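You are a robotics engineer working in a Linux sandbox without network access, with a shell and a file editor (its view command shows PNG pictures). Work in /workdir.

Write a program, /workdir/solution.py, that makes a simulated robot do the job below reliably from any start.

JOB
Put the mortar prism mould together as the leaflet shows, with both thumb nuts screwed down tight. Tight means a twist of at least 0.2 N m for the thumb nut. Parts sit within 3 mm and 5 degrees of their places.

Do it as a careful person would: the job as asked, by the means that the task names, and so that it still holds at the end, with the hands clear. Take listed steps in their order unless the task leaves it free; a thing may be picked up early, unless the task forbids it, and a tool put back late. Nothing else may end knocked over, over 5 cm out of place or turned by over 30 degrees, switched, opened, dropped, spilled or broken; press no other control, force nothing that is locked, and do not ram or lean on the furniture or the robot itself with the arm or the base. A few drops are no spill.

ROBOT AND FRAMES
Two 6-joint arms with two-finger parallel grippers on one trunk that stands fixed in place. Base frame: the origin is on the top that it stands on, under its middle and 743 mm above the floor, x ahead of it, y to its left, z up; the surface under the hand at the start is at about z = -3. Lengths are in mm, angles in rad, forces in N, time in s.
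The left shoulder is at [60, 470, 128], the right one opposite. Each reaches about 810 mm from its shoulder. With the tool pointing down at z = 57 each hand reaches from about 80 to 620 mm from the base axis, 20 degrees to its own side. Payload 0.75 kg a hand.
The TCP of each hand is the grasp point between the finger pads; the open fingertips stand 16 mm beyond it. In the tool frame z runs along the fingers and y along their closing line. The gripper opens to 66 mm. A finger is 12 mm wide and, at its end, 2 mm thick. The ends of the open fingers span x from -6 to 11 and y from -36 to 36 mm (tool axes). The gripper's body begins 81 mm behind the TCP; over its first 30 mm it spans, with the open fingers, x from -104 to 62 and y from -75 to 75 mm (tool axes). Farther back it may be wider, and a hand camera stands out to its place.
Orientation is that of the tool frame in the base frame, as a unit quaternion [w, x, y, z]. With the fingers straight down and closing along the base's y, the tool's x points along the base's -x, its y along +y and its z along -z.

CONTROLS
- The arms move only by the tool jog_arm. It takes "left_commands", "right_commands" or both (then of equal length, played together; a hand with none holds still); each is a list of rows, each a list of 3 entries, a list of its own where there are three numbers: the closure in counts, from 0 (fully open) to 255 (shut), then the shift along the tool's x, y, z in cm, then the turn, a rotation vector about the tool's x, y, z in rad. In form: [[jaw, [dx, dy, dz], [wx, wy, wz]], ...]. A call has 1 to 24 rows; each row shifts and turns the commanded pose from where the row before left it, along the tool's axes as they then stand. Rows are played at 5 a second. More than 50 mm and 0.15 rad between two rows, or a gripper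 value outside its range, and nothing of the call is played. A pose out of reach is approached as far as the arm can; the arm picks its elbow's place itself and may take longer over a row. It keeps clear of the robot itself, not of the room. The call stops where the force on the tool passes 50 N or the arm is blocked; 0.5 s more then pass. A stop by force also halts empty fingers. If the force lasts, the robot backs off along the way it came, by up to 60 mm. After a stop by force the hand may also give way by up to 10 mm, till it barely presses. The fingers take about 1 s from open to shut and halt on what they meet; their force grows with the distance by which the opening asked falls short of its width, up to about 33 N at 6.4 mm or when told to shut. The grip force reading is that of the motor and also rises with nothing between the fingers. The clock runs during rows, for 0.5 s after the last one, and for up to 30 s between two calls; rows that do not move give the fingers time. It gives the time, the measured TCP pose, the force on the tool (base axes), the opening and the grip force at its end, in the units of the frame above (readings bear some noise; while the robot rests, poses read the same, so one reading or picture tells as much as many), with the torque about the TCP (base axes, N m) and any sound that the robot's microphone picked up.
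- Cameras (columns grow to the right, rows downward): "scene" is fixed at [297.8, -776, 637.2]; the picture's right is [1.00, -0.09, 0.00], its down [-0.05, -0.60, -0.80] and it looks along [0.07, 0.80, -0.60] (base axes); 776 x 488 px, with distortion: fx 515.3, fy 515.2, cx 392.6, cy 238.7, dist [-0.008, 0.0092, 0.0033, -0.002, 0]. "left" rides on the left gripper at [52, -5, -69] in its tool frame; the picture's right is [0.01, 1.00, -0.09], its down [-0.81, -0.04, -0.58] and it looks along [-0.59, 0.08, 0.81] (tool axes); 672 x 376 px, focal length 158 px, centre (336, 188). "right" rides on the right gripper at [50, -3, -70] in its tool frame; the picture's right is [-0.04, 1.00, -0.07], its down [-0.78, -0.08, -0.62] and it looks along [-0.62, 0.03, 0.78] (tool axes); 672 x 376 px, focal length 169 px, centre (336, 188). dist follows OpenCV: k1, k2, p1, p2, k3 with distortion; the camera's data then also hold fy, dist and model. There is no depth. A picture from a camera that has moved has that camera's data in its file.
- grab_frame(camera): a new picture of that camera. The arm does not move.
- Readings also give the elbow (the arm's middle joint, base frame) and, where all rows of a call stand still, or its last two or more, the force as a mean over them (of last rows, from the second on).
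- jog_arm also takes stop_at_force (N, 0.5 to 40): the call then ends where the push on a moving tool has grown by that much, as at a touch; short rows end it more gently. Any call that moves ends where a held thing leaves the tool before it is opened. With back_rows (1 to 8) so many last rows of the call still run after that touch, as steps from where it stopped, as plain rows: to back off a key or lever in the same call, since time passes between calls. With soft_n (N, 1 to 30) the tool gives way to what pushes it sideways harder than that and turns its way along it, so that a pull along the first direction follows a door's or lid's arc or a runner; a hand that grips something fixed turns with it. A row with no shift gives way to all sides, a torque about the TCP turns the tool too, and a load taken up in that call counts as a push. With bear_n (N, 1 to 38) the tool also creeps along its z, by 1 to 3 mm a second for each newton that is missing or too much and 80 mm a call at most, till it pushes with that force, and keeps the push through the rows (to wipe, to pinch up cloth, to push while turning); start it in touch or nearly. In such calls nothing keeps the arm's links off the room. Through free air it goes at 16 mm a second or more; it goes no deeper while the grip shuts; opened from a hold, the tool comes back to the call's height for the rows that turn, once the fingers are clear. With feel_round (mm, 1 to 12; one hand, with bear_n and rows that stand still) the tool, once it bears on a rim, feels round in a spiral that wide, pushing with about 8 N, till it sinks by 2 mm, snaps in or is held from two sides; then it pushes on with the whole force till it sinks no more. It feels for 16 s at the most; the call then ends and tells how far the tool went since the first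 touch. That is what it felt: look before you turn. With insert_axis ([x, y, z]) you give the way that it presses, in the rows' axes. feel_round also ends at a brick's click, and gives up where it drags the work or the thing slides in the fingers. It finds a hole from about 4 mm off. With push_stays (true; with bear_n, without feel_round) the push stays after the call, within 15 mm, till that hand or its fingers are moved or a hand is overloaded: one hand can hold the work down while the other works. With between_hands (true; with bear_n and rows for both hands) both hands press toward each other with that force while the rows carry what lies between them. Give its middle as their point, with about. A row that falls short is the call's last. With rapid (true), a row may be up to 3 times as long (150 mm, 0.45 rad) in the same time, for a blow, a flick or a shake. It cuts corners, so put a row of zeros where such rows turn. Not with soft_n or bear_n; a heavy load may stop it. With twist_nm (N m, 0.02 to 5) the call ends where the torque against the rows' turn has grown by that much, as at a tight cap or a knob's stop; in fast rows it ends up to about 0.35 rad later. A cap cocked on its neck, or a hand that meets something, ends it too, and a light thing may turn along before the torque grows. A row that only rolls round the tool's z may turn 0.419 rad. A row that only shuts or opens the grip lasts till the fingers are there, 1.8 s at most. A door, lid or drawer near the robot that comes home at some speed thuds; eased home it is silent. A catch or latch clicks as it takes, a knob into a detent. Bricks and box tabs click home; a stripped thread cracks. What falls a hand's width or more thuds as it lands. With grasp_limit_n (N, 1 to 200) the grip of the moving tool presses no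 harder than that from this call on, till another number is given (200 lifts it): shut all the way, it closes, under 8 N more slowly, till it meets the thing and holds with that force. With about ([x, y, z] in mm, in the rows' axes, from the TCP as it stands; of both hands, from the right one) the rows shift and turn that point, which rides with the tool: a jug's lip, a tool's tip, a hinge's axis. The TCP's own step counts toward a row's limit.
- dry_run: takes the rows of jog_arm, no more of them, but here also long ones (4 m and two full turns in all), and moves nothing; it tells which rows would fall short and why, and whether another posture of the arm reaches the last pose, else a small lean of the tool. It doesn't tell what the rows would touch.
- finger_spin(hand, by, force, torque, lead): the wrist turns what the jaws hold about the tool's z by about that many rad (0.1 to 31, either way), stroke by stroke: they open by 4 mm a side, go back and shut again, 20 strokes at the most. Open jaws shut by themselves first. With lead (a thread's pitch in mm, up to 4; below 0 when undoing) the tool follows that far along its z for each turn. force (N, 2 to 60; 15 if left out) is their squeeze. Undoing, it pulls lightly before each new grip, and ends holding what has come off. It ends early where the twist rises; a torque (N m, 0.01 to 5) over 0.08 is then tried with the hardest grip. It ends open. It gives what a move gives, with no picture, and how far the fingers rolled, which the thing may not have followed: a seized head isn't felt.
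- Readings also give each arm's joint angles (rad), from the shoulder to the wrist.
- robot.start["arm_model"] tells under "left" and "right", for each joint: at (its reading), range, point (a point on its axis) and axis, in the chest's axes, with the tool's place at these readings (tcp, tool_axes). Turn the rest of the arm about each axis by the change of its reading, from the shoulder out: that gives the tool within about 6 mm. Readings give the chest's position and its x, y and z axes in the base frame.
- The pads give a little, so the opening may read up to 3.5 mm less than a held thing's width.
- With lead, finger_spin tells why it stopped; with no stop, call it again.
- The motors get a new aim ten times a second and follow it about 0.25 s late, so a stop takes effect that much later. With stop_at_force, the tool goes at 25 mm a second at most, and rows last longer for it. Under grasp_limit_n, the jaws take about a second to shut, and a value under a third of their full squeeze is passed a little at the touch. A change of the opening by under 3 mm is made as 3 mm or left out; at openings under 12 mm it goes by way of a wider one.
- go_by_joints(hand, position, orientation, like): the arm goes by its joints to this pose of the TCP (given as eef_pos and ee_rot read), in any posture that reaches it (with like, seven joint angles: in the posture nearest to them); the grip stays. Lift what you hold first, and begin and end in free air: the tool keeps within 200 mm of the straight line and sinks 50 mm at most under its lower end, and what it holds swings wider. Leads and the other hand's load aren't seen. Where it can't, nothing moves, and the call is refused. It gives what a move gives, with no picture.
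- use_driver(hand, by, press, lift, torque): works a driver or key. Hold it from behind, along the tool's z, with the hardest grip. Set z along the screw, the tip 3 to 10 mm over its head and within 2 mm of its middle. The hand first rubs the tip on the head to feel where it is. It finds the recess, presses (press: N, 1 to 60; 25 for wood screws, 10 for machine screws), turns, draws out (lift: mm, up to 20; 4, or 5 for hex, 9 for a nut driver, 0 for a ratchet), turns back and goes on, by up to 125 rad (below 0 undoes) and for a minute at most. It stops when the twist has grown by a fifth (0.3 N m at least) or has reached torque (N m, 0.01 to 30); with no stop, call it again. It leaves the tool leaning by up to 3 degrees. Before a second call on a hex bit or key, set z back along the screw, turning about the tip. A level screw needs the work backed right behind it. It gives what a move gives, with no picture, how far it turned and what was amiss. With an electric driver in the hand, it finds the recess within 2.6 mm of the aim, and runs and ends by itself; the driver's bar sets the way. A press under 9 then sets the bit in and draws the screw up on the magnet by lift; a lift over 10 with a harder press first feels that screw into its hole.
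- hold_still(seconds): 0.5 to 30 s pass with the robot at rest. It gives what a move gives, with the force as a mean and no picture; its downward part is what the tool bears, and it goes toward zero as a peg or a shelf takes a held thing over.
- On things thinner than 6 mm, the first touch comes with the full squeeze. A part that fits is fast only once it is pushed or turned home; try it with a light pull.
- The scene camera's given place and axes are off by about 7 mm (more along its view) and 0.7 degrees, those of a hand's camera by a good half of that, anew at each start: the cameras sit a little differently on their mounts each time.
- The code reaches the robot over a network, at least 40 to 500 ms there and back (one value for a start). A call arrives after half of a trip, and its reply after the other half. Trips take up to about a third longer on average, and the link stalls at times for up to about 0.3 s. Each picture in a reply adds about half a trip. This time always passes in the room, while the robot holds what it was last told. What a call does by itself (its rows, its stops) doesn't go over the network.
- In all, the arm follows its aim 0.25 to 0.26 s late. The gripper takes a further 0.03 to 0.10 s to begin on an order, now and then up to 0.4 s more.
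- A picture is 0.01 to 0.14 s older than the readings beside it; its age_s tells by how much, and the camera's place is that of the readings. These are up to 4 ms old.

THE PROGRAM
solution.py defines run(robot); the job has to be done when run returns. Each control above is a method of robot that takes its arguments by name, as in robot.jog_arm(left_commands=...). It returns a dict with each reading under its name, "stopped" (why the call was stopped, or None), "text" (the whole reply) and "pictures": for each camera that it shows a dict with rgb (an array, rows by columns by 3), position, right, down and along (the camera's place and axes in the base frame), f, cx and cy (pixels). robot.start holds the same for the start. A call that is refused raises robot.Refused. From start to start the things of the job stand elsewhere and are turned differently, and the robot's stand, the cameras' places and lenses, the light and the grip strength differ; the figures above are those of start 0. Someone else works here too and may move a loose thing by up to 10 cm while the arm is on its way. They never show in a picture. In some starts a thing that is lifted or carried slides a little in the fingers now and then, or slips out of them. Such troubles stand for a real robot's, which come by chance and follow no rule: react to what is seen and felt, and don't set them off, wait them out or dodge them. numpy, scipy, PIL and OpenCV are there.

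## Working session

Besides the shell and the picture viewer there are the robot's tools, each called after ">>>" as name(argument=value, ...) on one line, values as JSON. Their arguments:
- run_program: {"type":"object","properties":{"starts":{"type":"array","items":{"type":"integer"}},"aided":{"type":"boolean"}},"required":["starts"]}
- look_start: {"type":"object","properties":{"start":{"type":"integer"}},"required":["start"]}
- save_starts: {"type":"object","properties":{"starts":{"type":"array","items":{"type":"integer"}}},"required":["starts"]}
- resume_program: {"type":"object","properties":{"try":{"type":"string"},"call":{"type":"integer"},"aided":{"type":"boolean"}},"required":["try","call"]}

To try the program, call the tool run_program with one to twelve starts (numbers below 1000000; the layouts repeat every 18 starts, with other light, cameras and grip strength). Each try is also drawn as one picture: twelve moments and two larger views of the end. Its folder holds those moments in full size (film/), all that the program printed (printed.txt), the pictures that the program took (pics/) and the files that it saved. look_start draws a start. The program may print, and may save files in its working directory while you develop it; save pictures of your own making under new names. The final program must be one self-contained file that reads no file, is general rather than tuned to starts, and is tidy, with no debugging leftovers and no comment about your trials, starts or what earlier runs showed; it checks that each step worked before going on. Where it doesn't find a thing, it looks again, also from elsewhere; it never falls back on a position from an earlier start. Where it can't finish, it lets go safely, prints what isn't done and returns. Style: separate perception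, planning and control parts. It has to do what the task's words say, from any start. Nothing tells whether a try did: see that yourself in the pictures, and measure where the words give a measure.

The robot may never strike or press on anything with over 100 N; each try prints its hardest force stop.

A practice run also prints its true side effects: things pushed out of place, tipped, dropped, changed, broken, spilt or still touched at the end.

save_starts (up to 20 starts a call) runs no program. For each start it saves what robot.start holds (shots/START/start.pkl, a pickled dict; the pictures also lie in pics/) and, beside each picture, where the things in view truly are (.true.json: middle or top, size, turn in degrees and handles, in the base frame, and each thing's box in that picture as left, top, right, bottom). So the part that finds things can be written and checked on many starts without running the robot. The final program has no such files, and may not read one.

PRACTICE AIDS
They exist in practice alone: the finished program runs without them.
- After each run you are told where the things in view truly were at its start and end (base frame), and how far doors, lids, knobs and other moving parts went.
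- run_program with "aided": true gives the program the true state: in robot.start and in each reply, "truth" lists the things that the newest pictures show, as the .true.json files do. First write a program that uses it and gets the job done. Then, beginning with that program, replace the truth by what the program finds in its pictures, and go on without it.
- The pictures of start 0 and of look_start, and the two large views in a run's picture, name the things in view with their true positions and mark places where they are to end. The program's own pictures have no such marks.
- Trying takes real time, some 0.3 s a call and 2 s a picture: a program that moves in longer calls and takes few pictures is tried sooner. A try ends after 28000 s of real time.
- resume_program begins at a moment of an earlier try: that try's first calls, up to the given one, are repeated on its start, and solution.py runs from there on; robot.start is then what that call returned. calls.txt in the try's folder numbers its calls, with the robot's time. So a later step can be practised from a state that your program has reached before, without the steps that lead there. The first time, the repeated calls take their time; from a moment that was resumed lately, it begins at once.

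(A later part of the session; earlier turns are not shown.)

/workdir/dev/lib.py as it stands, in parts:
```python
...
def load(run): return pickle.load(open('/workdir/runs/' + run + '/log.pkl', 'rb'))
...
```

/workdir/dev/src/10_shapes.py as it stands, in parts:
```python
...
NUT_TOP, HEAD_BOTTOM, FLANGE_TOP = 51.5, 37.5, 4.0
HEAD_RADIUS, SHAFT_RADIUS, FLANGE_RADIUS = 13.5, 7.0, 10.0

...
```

View /tmp/a.png

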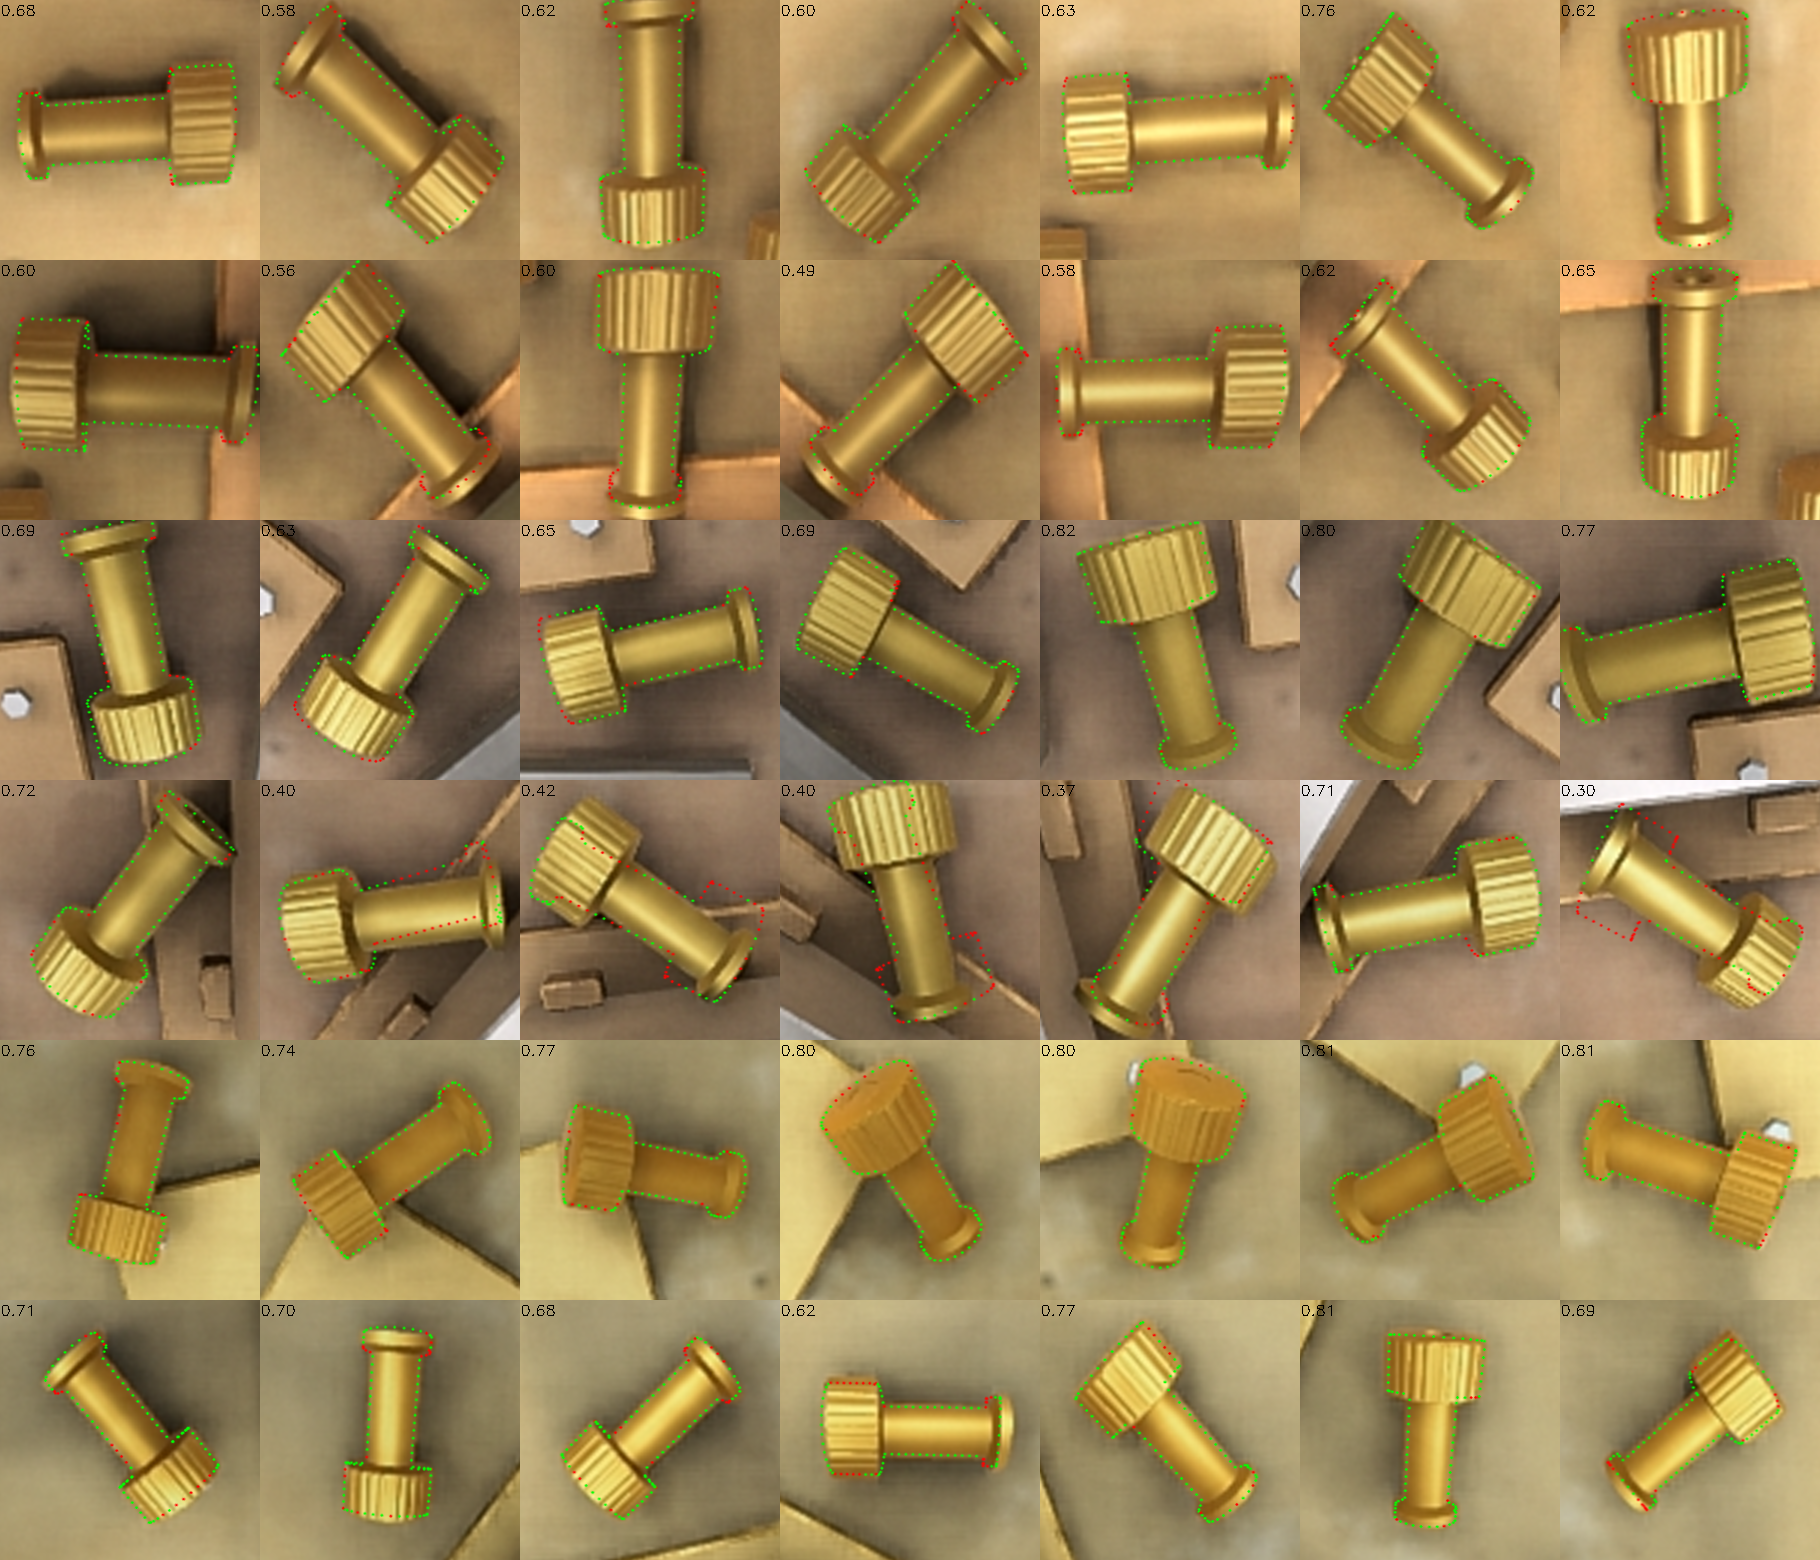

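```bash
cd /workdir/dev; sed -i 's/13.5, 7.0, 10.0/13.5, 6.9, 10.2/' src/10_shapes.py; python3 - <<'E'
import cv2, numpy as np, glob
ims=[]
for s in (0,1,8,12,13,15):
    f=glob.glob(f'/workdir/shots/{s}/pics/*scene.png')[0]; ims.append(cv2.imread(f))
cv2.imwrite('/tmp/a.png',np.vstack([np.hstack(ims[i:i+2]) for i in range(0,6,2)]))
E
cat /workdir/shots/1/pics/*scene.true.json | head -c 3000; cat data.py
```

```text
{"time_s": 0.0, "things": [{"name": "mould base", "centre": [365.0, -118.0, 8.0], "size": [291.0, 198.0, 33.0], "yaw": -176.0, "tilt": 0, "foot_top_z": [-9.0, 25.0], "box": [361, 192, 481, 287]}, {"name": "end plate", "centre": [279.0, -360.0, 12.0], "size": [47.0, 179.0, 42.0], "yaw": 82.0, "tilt": 0, "foot_top_z": [-9.0, 33.0], "box": [431, 296, 489, 333]}, {"name": "end plate", "centre": [238.0, -498.0, 12.0], "size": [47.0, 179.0, 42.0], "yaw": 177.0, "tilt": 0, "foot_top_z": [-9.0, 33.0], "box": [459, 323, 509, 386]}, {"name": "mould divider", "centre": [264.0, 204.0, 22.0], "size": [172.0, 10.0, 42.0], "yaw": -3.0, "tilt": 0, "foot_top_z": [1.0, 42.0], "box": [302, 165, 354, 200]}, {"name": "mould divider", "centre": [273.0, 157.0, 22.0], "size": [172.0, 10.0, 42.0], "yaw": -3.0, "tilt": 0, "foot_top_z": [1.0, 42.0], "box": [314, 173, 365, 208]}, {"name": "mould divider", "centre": [259.0, 109.0, 22.0], "size": [172.0, 10.0, 42.0], "yaw": -3.0, "tilt": 0, "foot_top_z": [1.0, 42.0], "box": [319, 184, 371, 220]}, {"name": "mould divider", "centre": [257.0, 61.0, 22.0], "size": [172.0, 10.0, 42.0], "yaw": -3.0, "tilt": 0, "foot_top_z": [1.0, 42.0], "box": [327, 195, 380, 231]}, {"name": "thumb nut", "centre": [533.0, 73.0, 5.0], "size": [28.0, 28.0, 54.0], "yaw": -16.0, "tilt": 86, "foot_top_z": [-11.0, 21.0], "box": [416, 167, 434, 179]}, {"name": "thumb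 nut", "centre": [278.0, 19.0, 11.0], "size": [28.0, 28.0, 54.0], "yaw": -117.0, "tilt": 72, "foot_top_z": [-11.0, 32.0], "box": [362, 210, 374, 231]}, {"name": "leaflet", "centre": [646.0, -167.0, 115.0], "size": [390.0, 179.0, 246.0], "yaw": -95.0, "tilt": 0, "foot_top_z": [-9.0, 238.0], "box": [443, 99, 582, 264]}]}import pickle,numpy as np,cv2
def load(run):
    L=pickle.load(open(f'/workdir/runs/{run}/log.pkl','rb')); out=[]; last=L[0][4]
    for kind,side,rows,k,r in L:
        if kind=='pic': out.append(dict(side=side,pic=r['pictures'][side],r=last))
        else: last=r
    return L[0][4],out
```

View /tmp/a.png

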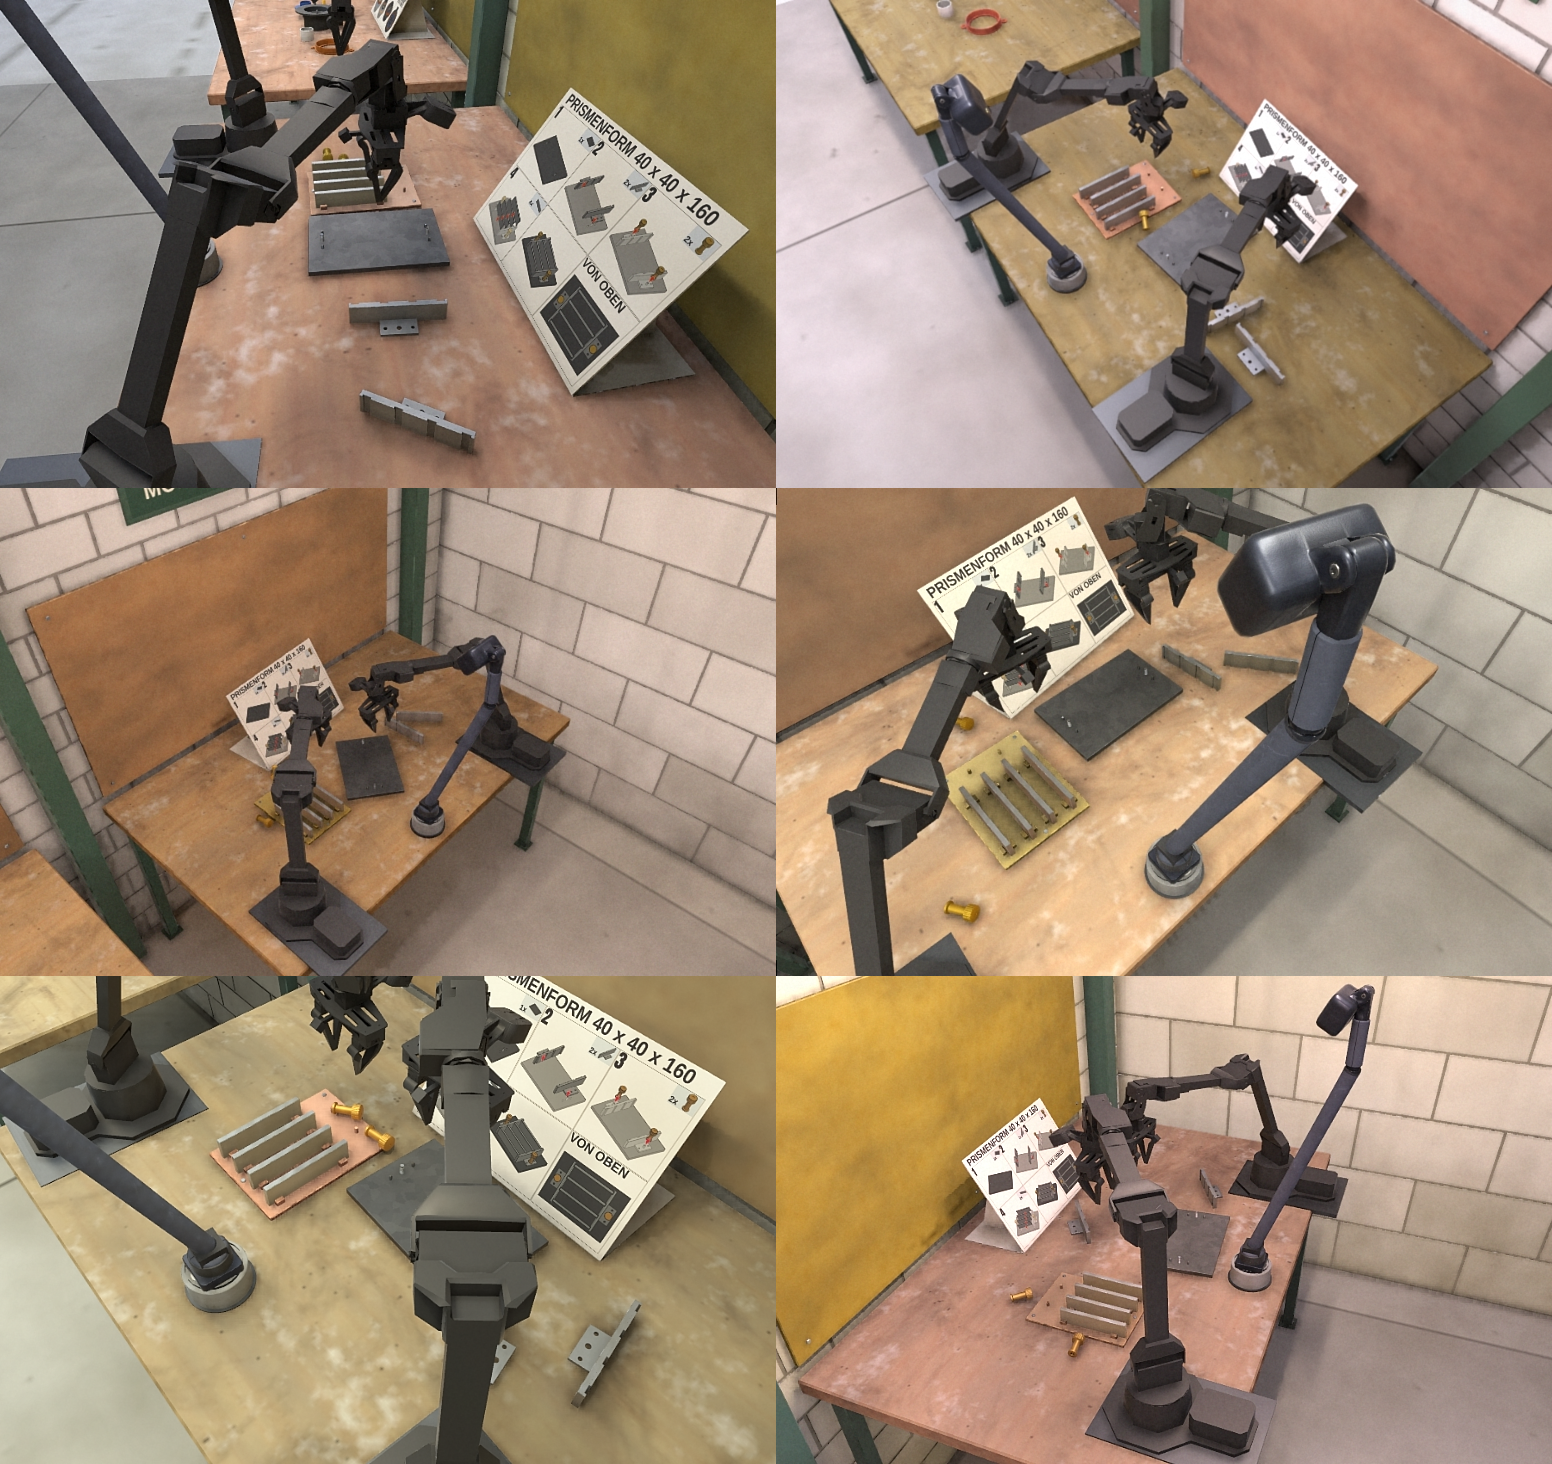

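```bash
cd /workdir; grep -E "ins h|inserted|grasp|closed|lift" runs/010_start9/out.txt | cut -c1-200 | head -70; grep -E "ins h|inserted|grasp" runs/010_start7/out.txt | cut -c1-200 | head -30
```

```text
grasp -1 10
closed 11.8 33.2 [-1.6 0.3 -0.4 | 0.46 0.76 0.26]
lift0 4 [-3.3 -2.2 69.7 | -1.21 1.33 -0.08]
lift [-0.8 0.9 0.3 | 0.06 0.13 0.39] [0.0, -0.9, -13.6] 11.8
     ins h 54.8 [-3.2 -1.9 0.0 | -0.66 0.20 0.31] behind 0.0 step 8.0 stir 0.0 [0.14 0.9  0.41] [  8.54 -11.19  13.19   3.6  -12.83   2.86] [1.7, 1.8, -2.9]
     ins h 40.3 [1.8 4.6 0.0 | 0.96 -0.97 0.39] behind 0.0 step 8.0 stir 0.0 [0.2  0.96 0.76] [  9.14 -13.35  -4.29   8.1    1.37  -2.32] [5.6, 7.1, -4.0]
     ins h 34.2 [1.1 -0.6 0.0 | -0.16 -0.31 0.01] behind 1.9 step 5.6 stir 0.0 [0.68 0.59 0.84] [  6.11 -11.38  -1.76   9.7   -4.44  -3.07] [4.7, 6.0, -4.0]
     ins h 28.2 [1.2 -0.2 0.0 | -0.34 -0.28 -0.00] behind 0.0 step 2.6 stir 0.0 [0.68 0.27 0.93] [ 6.21 -8.95 -7.81  3.75  1.73  0.06] [2.9, 5.8, -3.6]
     ins h 27.9 [0.2 -1.4 0.0 | -0.64 -0.08 0.02] behind 2.3 step 2.4 stir 0.0 [0.68 0.15 0.75] [ 6.54 -5.84 -7.01  0.16  1.15  1.  ] [-1.4, -2.9, -4.5]
     ins h 24.7 [-1.2 0.2 0.0 | -0.33 0.34 0.03] behind 1.6 step 2.0 stir 0.0 [0.68 0.06 0.9 ] [  6.39  -2.13 -16.14   6.21  11.99   1.27] [-1.1, -1.7, -4.5]
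     ins h 21.0 [0.2 2.2 0.0 | 0.41 -0.14 -0.06] behind 0.0 step 0.0 stir 0.0 [0.68 0.62 0.91] [  6.23  -5.35 -16.31   9.97  -0.51   0.56] [-10.9, -18.5, -9.4]
     ins h 21.1 [-1.1 -1.2 0.0 | -0.36 0.10 0.08] behind 0.1 step 0.0 stir 0.0 [0.68 0.62 0.91] [  6.5   -7.28 -12.99   9.24   6.24   0.56] [0.6, -0.4, -4.3]
     ins h 20.9 [0.7 -0.8 0.0 | -0.10 -0.08 -0.09] behind 0.0 step 0.0 stir 0.0 [0.68 0.62 0.91] [  4.28  -8.02 -12.15  10.36   5.41  -0.4 ] [-5.6, -12.1, -7.6]
     ins h 20.9 [0.7 -0.8 0.0 | -0.11 -0.08 -0.09] behind 0.0 step 0.0 stir 0.0 [0.68 0.62 0.91] [  4.29  -7.5  -13.13   6.02   7.08   1.95] [-4.2, -7.0, -5.9]
     ins h 20.7 [1.7 0.7 0.0 | 0.27 -0.32 -0.15] behind 0.0 step 0.0 stir 0.0 [0.68 0.62 0.91] [  4.29  -8.08 -12.9    2.73  -0.33   3.86] [-10.0, -16.4, -7.7]
     ins h 20.1 [0.5 0.4 0.0 | 0.31 -0.08 -0.18] behind 0.0 step 2.0 stir 0.0 [0.68 0.62 0.91] [  4.13 -10.67  -9.45   3.22  -2.34   6.26] [-4.5, -8.4, -6.1]
     ins h 19.9 [-0.2 -1.4 0.0 | -0.01 0.36 -0.19] behind 1.8 step 2.0 stir 0.0 [0.68 0.55 0.46] [ 2.03 -9.97 -3.51  6.01  0.3   7.42] [1.3, 2.8, -0.1]
     ins h 18.4 [0.5 0.1 0.0 | 0.34 0.17 0.14] behind 2.3 step 2.0 stir 0.0 [0.68 0.41 0.69] [ 1.93 -9.14 -2.55  3.69  1.81  4.89] [2.8, 4.4, -2.9]
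     ins h 17.8 [0.3 -0.2 0.0 | 0.25 0.23 0.18] behind 3.7 step 2.0 stir 0.0 [0.68 0.24 0.52] [ 1.93 -7.85  0.76  2.28 -1.08  2.36] [0.6, 2.4, -3.4]
     ins h 15.7 [0.8 0.3 0.0 | 0.48 0.36 0.06] behind 3.6 step 3.5 stir 0.0 [0.64 0.41 0.8 ] [-0.09 -7.47  0.68  5.05  0.66 -0.51] [-2.9, -4.6, -4.9]
     ins h 13.5 [0.2 0.2 0.0 | 0.59 0.43 0.06] behind 4.9 step 3.5 stir 0.0 [0.35 0.76 0.32] [-1.63 -9.28  8.68  6.44 -7.09 -2.85] [-0.5, -0.4, -3.4]
     ins h 7.9 [1.1 -0.1 0.0 | 0.33 0.33 0.03] behind 2.8 step 3.5 stir 0.0 [0.22 0.52 0.73] [-3.07 -8.21  0.56  2.84 12.88 -0.63] [8.0, 13.6, -2.2]
     ins h 7.5 [1.0 -0.2 0.0 | 0.27 0.36 -0.06] behind 6.0 step 1.0 stir 1.1 [0.14 0.22 0.43] [-4.5  -5.49  5.99  0.04 -2.24  0.28] [0.9, 4.8, -2.6]
     ins h 2.3 [1.1 0.1 0.0 | 0.49 0.58 -0.03] behind 1.7 step 3.5 stir 0.0 [0.06 0.69 0.77] [-8.1  -8.56 -1.77  2.04 11.38 -0.53] [5.0, 9.4, -3.7]
     ins h 1.9 [0.9 0.1 0.0 | 0.48 0.60 -0.00] behind 4.8 step 3.5 stir 0.0 [0.09 0.38 0.39] [-10.71  -6.03   4.03  -1.55  -2.61  -0.18] [-4.4, -4.2, -3.2]
inserted 1.158036855902596 18
grasp -1 10
closed 11.8 33.0 [0.4 -0.9 0.9 | -0.36 0.00 -0.56]
lift0 4 [-4.2 -2.2 68.3 | -0.59 1.77 -0.29]
lift [0.3 0.9 0.9 | 0.04 -0.04 0.55] [-0.6, 0.8, -14.7] 11.8
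     ins h 52.0 [-3.9 -6.1 0.0 | -0.30 0.03 0.20] behind 0.0 step 8.0 stir 0.0 [0.09 0.83 0.58] [ 8.19 -3.88 -2.8  -7.81  1.64  4.85] [1.9, -0.1, -2.6]
     ins h 41.5 [3.4 4.7 0.0 | 1.42 -0.88 0.04] behind 0.0 step 8.0 stir 0.0 [0.09 0.78 0.83] [  5.9   -4.31 -12.68  -1.64  11.75  -2.81] [3.3, 1.6, -5.5]
     ins h 37.2 [-0.7 0.0 0.0 | 0.21 0.15 -0.17] behind 3.7 step 7.1 stir 0.0 [0.09 0.61 0.71] [ 6.34  1.48 -7.48 -3.89  2.9   4.85] [1.3, 0.5, -3.2]
     ins h 29.2 [0.0 1.6 0.0 | 0.59 -0.37 -0.05] behind 0.0 step 3.1 stir 0.0 [0.09 0.85 0.74] [ 6.95 -3.38 -4.54 -2.38  3.74  3.26] [2.4, -0.5, -3.3]
     ins h 26.7 [-0.3 0.1 0.0 | 0.29 -0.15 -0.06] behind 0.6 step 2.0 stir 0.0 [0.09 0.94 0.69] [ 5.25 -3.57 -2.23  1.26  3.42  1.56] [2.1, 1.2, -3.5]
     ins h 25.6 [0.5 0.8 0.0 | 0.33 -0.23 0.20] behind 1.5 step 2.0 stir 0.0 [0.09 0.63 0.74] [ 5.03 -2.15 -1.19  0.84  0.3  -1.24] [1.3, 1.1, -2.7]
     ins h 23.1 [1.2 2.1 0.0 | 0.37 -0.23 0.30] behind 1.0 step 0.0 stir 0.0 [0.09 0.42 0.89] [ 5.29  0.15 -6.37  1.84  1.93 -6.15] [1.1, 0.5, -3.2]
     ins h 22.2 [0.4 0.7 0.0 | 0.08 -0.06 -0.01] behind 0.1 step 2.0 stir 0.0 [0.09 0.42 0.89] [ 5.2  -1.23 -7.84  1.62  1.56 -4.97] [0.7, 0.4, -3.6]
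     ins h 21.2 [-0.6 -0.6 0.0 | -0.18 0.17 -0.18] behind 1.1 step 0.0 stir 0.0 [0.09 0.54 0.61] [ 4.84  0.05 -5.91  2.18  3.05 -2.29] [1.5, 0.1, -3.2]
     ins h 20.3 [-0.3 0.1 0.0 | -0.16 0.19 -0.24] behind 0.2 step 2.0 stir 0.0 [0.09 0.54 0.61] [  4.9    0.74 -10.54   4.06   9.83  -0.65] [2.9, 2.2, -3.2]
     ins h 20.0 [-0.5 0.2 0.0 | -0.20 0.31 -0.22] behind 1.9 step 2.0 stir 0.0 [0.09 0.22 0.75] [  4.94   5.27 -10.35   5.77   5.98   2.08] [1.4, 0.5, -3.7]
     ins h 17.5 [-0.6 -0.5 0.0 | -0.38 0.17 -0.11] behind 1.4 step 2.0 stir 0.0 [0.09 0.69 0.9 ] [  6.38   4.72 -10.84   4.02  12.58   4.91] [2.1, 0.6, -3.5]
     ins h 16.5 [-0.5 -0.6 0.0 | -0.43 0.22 -0.22] behind 2.4 step 3.5 stir 0.0 [0.09 0.38 0.96] [  5.73   8.3  -11.37   5.58  12.2    6.64] [2.4, 0.8, -2.3]
     ins h 12.2 [-0.6 0.5 0.0 | 0.01 0.10 0.66] behind 1.6 step 3.5 stir 0.0 [0.09 0.75 0.41] [ 6.08  3.15 -7.71 10.08  9.12 -7.12] [3.0, 0.5, -2.8]
     ins h 9.1 [-0.4 0.5 0.0 | 0.36 -0.26 -0.17] behind 2.0 step 3.5 stir 0.0 [0.09 0.9  0.17] [ 6.71  0.7  -2.72 10.73  6.84 -2.34] [3.2, -0.4, -3.8]
     ins h 7.0 [-0.8 0.2 0.0 | 0.28 -0.28 -0.16] behind 3.4 step 3.5 stir 0.0 [0.09 0.88 0.23] [ 7.81  1.4   2.13 11.79 10.42  0.47] [2.6, -2.2, -4.1]
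     ins h 4.4 [-1.0 0.2 0.0 | 0.11 -0.14 -0.33] behind 4.3 step 3.5 stir 0.0 [0.09 0.7  0.64] [ 8.16  3.49  2.63 16.52 18.72  2.28] [6.4, 3.8, -2.2]
     ins h 3.0 [-0.8 0.2 0.0 | 0.12 -0.21 0.05] behind 6.4 step 1.0 stir 1.1 [0.07 0.61 0.31] [ 8.51  6.56  7.17 18.41  9.28  0.73] [6.2, 3.4, -1.2]
inserted 1.571232340409777 15
grasp 1 10
     ins h 35.3 [2.1 1.3 0.0 | 1.19 -0.77 0.08] behind 0.0 step 6.1 stir 0.0 [0.   0.79 0.78] [  3.71 -36.78   2.77  -1.21  -3.9   -6.54] [14.7, 16.3, -5.3]
     ins h 27.6 [1.0 1.2 0.0 | 1.04 -0.36 -0.04] behind 0.0 step 2.3 stir 0.0 [0.   0.42 0.79] [  3.68 -44.47  10.24  -1.38  -8.18  -4.7 ] [15.6, 17.1, -6.6]
     ins h 26.0 [1.3 0.9 0.0 | 0.55 -0.14 -0.01] behind 0.7 step 2.0 stir 0.0 [0.01 0.77 0.91] [  4.1  -41.23   6.22  -4.06  -6.46  -3.45] [12.2, 13.3, -6.1]
     ins h 25.4 [-0.3 -0.4 0.0 | 0.26 0.34 -0.07] behind 2.1 step 2.0 stir 0.0 [0.01 0.46 0.62] [  3.52 -39.98   9.06  -2.43  -7.45  -2.82] [11.1, 11.8, -7.0]
     ins h 22.1 [0.1 0.0 0.0 | 0.31 0.29 -0.08] behind 0.8 step 2.0 stir 0.0 [0.   0.42 0.85] [  3.33 -39.28   3.28  -2.84   1.28  -1.6 ] [16.4, 16.7, -7.0]
     ins h 20.8 [-0.0 -0.2 0.0 | 0.21 0.37 -0.09] behind 1.5 step 2.0 stir 0.0 [0.   0.17 0.94] [  3.07 -37.72   2.95  -3.1   -1.57  -0.14] [14.2, 16.5, -6.4]
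     ins h 19.3 [-0.3 -0.2 0.0 | 0.17 0.42 -0.07] behind 2.0 step 2.0 stir 0.0 [0.05 0.19 0.96] [  3.18 -36.8    3.06  -3.41  -0.93   1.46] [13.5, 15.3, -5.5]
     ins h 18.9 [-0.5 -0.5 0.0 | 0.08 0.50 -0.08] behind 3.6 step 2.0 stir 0.0 [0.05 0.07 0.61] [  3.1  -35.38   5.92  -2.93  -2.06   2.64] [13.0, 14.4, -5.1]
     ins h 17.7 [-0.2 -0.0 0.0 | 0.16 0.43 -0.08] behind 4.4 step 2.0 stir 0.0 [0.05 0.03 0.84] [  3.12 -34.05   5.46  -2.74   0.8    3.89] [11.8, 12.7, -5.8]
     ins h 17.4 [-0.5 -0.4 0.0 | 0.07 0.51 -0.08] behind 6.1 step 1.0 stir 1.1 [0.05 0.07 0.47] [  3.16 -32.5    7.76  -2.37  -0.16   5.16] [12.1, 13.6, -4.7]
     ins h 15.3 [1.1 1.1 0.0 | 0.38 0.30 0.55] behind 5.0 step 1.0 stir 1.4 [0.05 0.03 0.79] [  3.21 -30.59  -0.75  -2.91   3.72  -4.74] [12.6, 13.5, -6.2]
     ins h 16.0 [1.3 0.3 0.0 | 0.19 0.15 -0.13] behind 6.7 step 1.0 stir 1.6 [0.05 0.01 0.88] [  2.85 -27.85  -0.85  -5.29  -4.09  -1.38] [0.2, 1.3, -8.4]
     ins h 15.8 [0.7 0.3 0.0 | 0.24 0.43 0.27] behind 7.5 step 1.0 stir 1.9 [0.02 0.01 0.35] [  2.2  -25.4   -3.66  -5.29  -0.48  -6.81] [2.4, 2.3, -6.2]
     ins h 15.3 [0.0 0.1 0.0 | 0.29 0.65 -0.11] behind 8.0 step 1.0 stir 2.1 [0.01 0.05 0.14] [  0.56 -23.15  -7.23  -2.34   1.22  -5.87] [4.3, 5.3, -5.5]
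     ins h 16.9 [-0.6 -0.4 0.0 | 0.09 0.65 -0.02] behind 10.6 step 1.0 stir 2.4 [0.37 0.02 0.66] [  0.54 -20.44  -3.89  -4.83  -3.41  -4.02] [-8.5, -10.3, -7.9]
     ins h 17.4 [-1.0 0.4 0.0 | 0.12 0.59 -0.03] behind 12.1 step 1.0 stir 2.6 [0.69 0.01 0.56] [  1.8  -17.85  -4.5   -3.36  -0.02  -2.34] [-6.5, -7.6, -6.8]
     ins h 17.3 [-0.8 -0.3 0.0 | -0.14 0.46 -0.01] behind 13.0 step 1.0 stir 2.9 [0.69 0.03 0.48] [  2.64 -15.74  -5.45  -3.8    3.04  -1.61] [-3.9, -3.7, -6.7]
     ins h 18.5 [-0.5 -0.9 0.0 | -0.29 0.32 0.11] behind 15.2 step 1.0 stir 3.1 [0.69 0.04 0.79] [  3.26 -13.65  -1.68  -5.88   0.63  -2.9 ] [-6.7, -6.8, -5.8]
     ins h 18.3 [0.5 0.1 0.0 | -0.04 0.07 0.05] behind 16.0 step 1.0 stir 3.4 [0.69 0.06 0.92] [  3.04 -12.2   -2.32  -6.31  -0.08  -3.81] [-7.0, -7.8, -6.1]
inserted 17.226539842317173 18
```

```bash
cd /workdir/dev; cat > layouts.py <<'E'
import json,glob,numpy as np
def things(s):
    out=[]
    for f in sorted(glob.glob(f'/workdir/shots/{s}/pics/*.true.json')):
        for t in json.load(open(f))['things']:
            if not any(o['name']==t['name'] and o['centre']==t['centre'] for o in out): out.append(t)
    return out
if __name__=='__main__':
  for s in range(18):
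    T=things(s); b=[t for t in T if t['name']=='mould base'][0]; sc=b['size'][0]/280; y=np.radians(b['yaw']); c=np.array(b['centre'][:2])
    st=[c+k*112*sc*np.array([np.cos(y),np.sin(y)]) for k in (-1,1)]
    print(s,len(T),c,b['yaw'],[[int(np.hypot(*(p-(60,sy)))) for sy in (470,-470)] for p in st],[(t['centre'],t['yaw'],t['tilt']) for t in T if t['name']=='thumb nut'],[(t['centre'],t['size'],t['yaw']) for t in T if t['name']=='leaflet'])
E
python3 layouts.py
```

```text
0 10 [349.  54.] -178.0 [[571, 659], [457, 551]] [([250.0, 405.0, 10.0], 94.0, 86), ([290.0, 360.0, 14.0], 90.0, 98)] [([689.0, -99.0, 140.0], [452.0, 207.0, 285.0], -84.0)]
1 10 [ 365. -118.] -176.0 [[716, 554], [625, 392]] [([533.0, 73.0, 5.0], -16.0, 86), ([278.0, 19.0, 11.0], -117.0, 72)] [([646.0, -167.0, 115.0], [390.0, 179.0, 246.0], -95.0)]
2 10 [275.  34.] 8.0 [[463, 499], [531, 612]] [([478.0, 46.0, 7.0], 170.0, 86), ([488.0, 188.0, 7.0], -116.0, 86)] [([649.0, 74.0, 129.0], [428.0, 196.0, 270.0], -88.0)]
3 10 [370.   0.] 169.0 [[650, 617], [488, 529]] [([502.0, 275.0, 18.0], -27.0, 98), ([539.0, 382.0, 13.0], -109.0, 86)] [([689.0, 110.0, 129.0], [410.0, 188.0, 259.0], -82.0)]
4 10 [228.  39.] -173.0 [[498, 587], [448, 500]] [([475.0, 157.0, 3.0], -69.0, 86), ([517.0, 356.0, 3.0], -49.0, 86)] [([684.0, 193.0, 117.0], [398.0, 183.0, 251.0], -82.0)]
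5 10 [243.  -6.] 85.0 [[617, 387], [407, 612]] [([423.0, 27.0, 8.0], 95.0, 86), ([540.0, 421.0, 7.0], -142.0, 86)] [([592.0, -122.0, 123.0], [408.0, 187.0, 258.0], -98.0)]
6 10 [389. -25.] -20.0 [[512, 533], [683, 592]] [([237.0, 340.0, 7.0], 132.0, 86), ([431.0, 360.0, 7.0], -163.0, 86)] [([686.0, -170.0, 119.0], [394.0, 181.0, 249.0], -79.0)]
7 10 [344. -39.] -38.0 [[486, 535], [682, 518]] [([384.0, 297.0, 16.0], -21.0, 72), ([251.0, 340.0, 11.0], 34.0, 86)] [([643.0, -139.0, 127.0], [406.0, 186.0, 257.0], -87.0)]
8 10 [310. -62.] -37.0 [[491, 501], [688, 480]] [([519.0, 174.0, 5.0], -132.0, 86), ([383.0, 337.0, 5.0], 8.0, 86)] [([663.0, -16.0, 123.0], [413.0, 189.0, 261.0], -83.0)]
9 10 [314. -98.] 85.0 [[729, 350], [520, 558]] [([401.0, 84.0, 8.0], 8.0, 86), ([180.0, 304.0, 12.0], 65.0, 97)] [([630.0, 33.0, 124.0], [411.0, 189.0, 260.0], -87.0)]
10 10 [291.   0.] 178.0 [[585, 579], [480, 488]] [([229.0, 423.0, 9.0], 83.0, 86), ([509.0, 249.0, 9.0], -2.0, 86)] [([659.0, -60.0, 126.0], [413.0, 189.0, 261.0], -99.0)]
11 10 [163. -27.] -92.0 [[404, 559], [611, 351]] [([276.0, 365.0, 5.0], 61.0, 86), ([366.0, 229.0, 10.0], 0.0, 76)] [([573.0, -26.0, 124.0], [413.0, 190.0, 261.0], -83.0)]
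12 10 [ 408. -160.] -87.0 [[617, 546], [825, 403]] [([183.0, 330.0, 13.0], 35.0, 86), ([576.0, 133.0, 13.0], 27.0, 86)] [([668.0, -157.0, 143.0], [454.0, 208.0, 287.0], -77.0)]
13 10 [ 356. -118.] 90.0 [[764, 378], [556, 554]] [([371.0, 84.0, 21.0], 98.0, 86), ([366.0, 176.0, 21.0], 125.0, 86)] [([587.0, -106.0, 141.0], [451.0, 207.0, 285.0], -87.0)]
14 10 [227.  18.] 77.0 [[571, 412], [399, 619]] [([475.0, 303.0, 8.0], -7.0, 86), ([438.0, 209.0, 12.0], -77.0, 98)] [([698.0, 81.0, 121.0], [395.0, 181.0, 250.0], -85.0)]
15 10 [194. -84.] 97.0 [[677, 314], [462, 508]] [([488.0, 283.0, 9.0], 41.0, 86), ([289.0, 382.0, 9.0], 99.0, 86)] [([674.0, -72.0, 123.0], [401.0, 184.0, 253.0], -88.0)]
16 10 [225.  64.] -169.0 [[472, 619], [430, 515]] [([481.0, 430.0, 11.0], 144.0, 86), ([453.0, -10.0, 11.0], 135.0, 86)] [([607.0, 141.0, 124.0], [396.0, 182.0, 250.0], -95.0)]
17 10 [348.  23.] -39.0 [[431, 596], [633, 564]] [([446.0, 411.0, 5.0], -123.0, 86), ([499.0, 248.0, 5.0], -138.0, 86)] [([657.0, -39.0, 126.0], [423.0, 194.0, 267.0], -88.0)]
```

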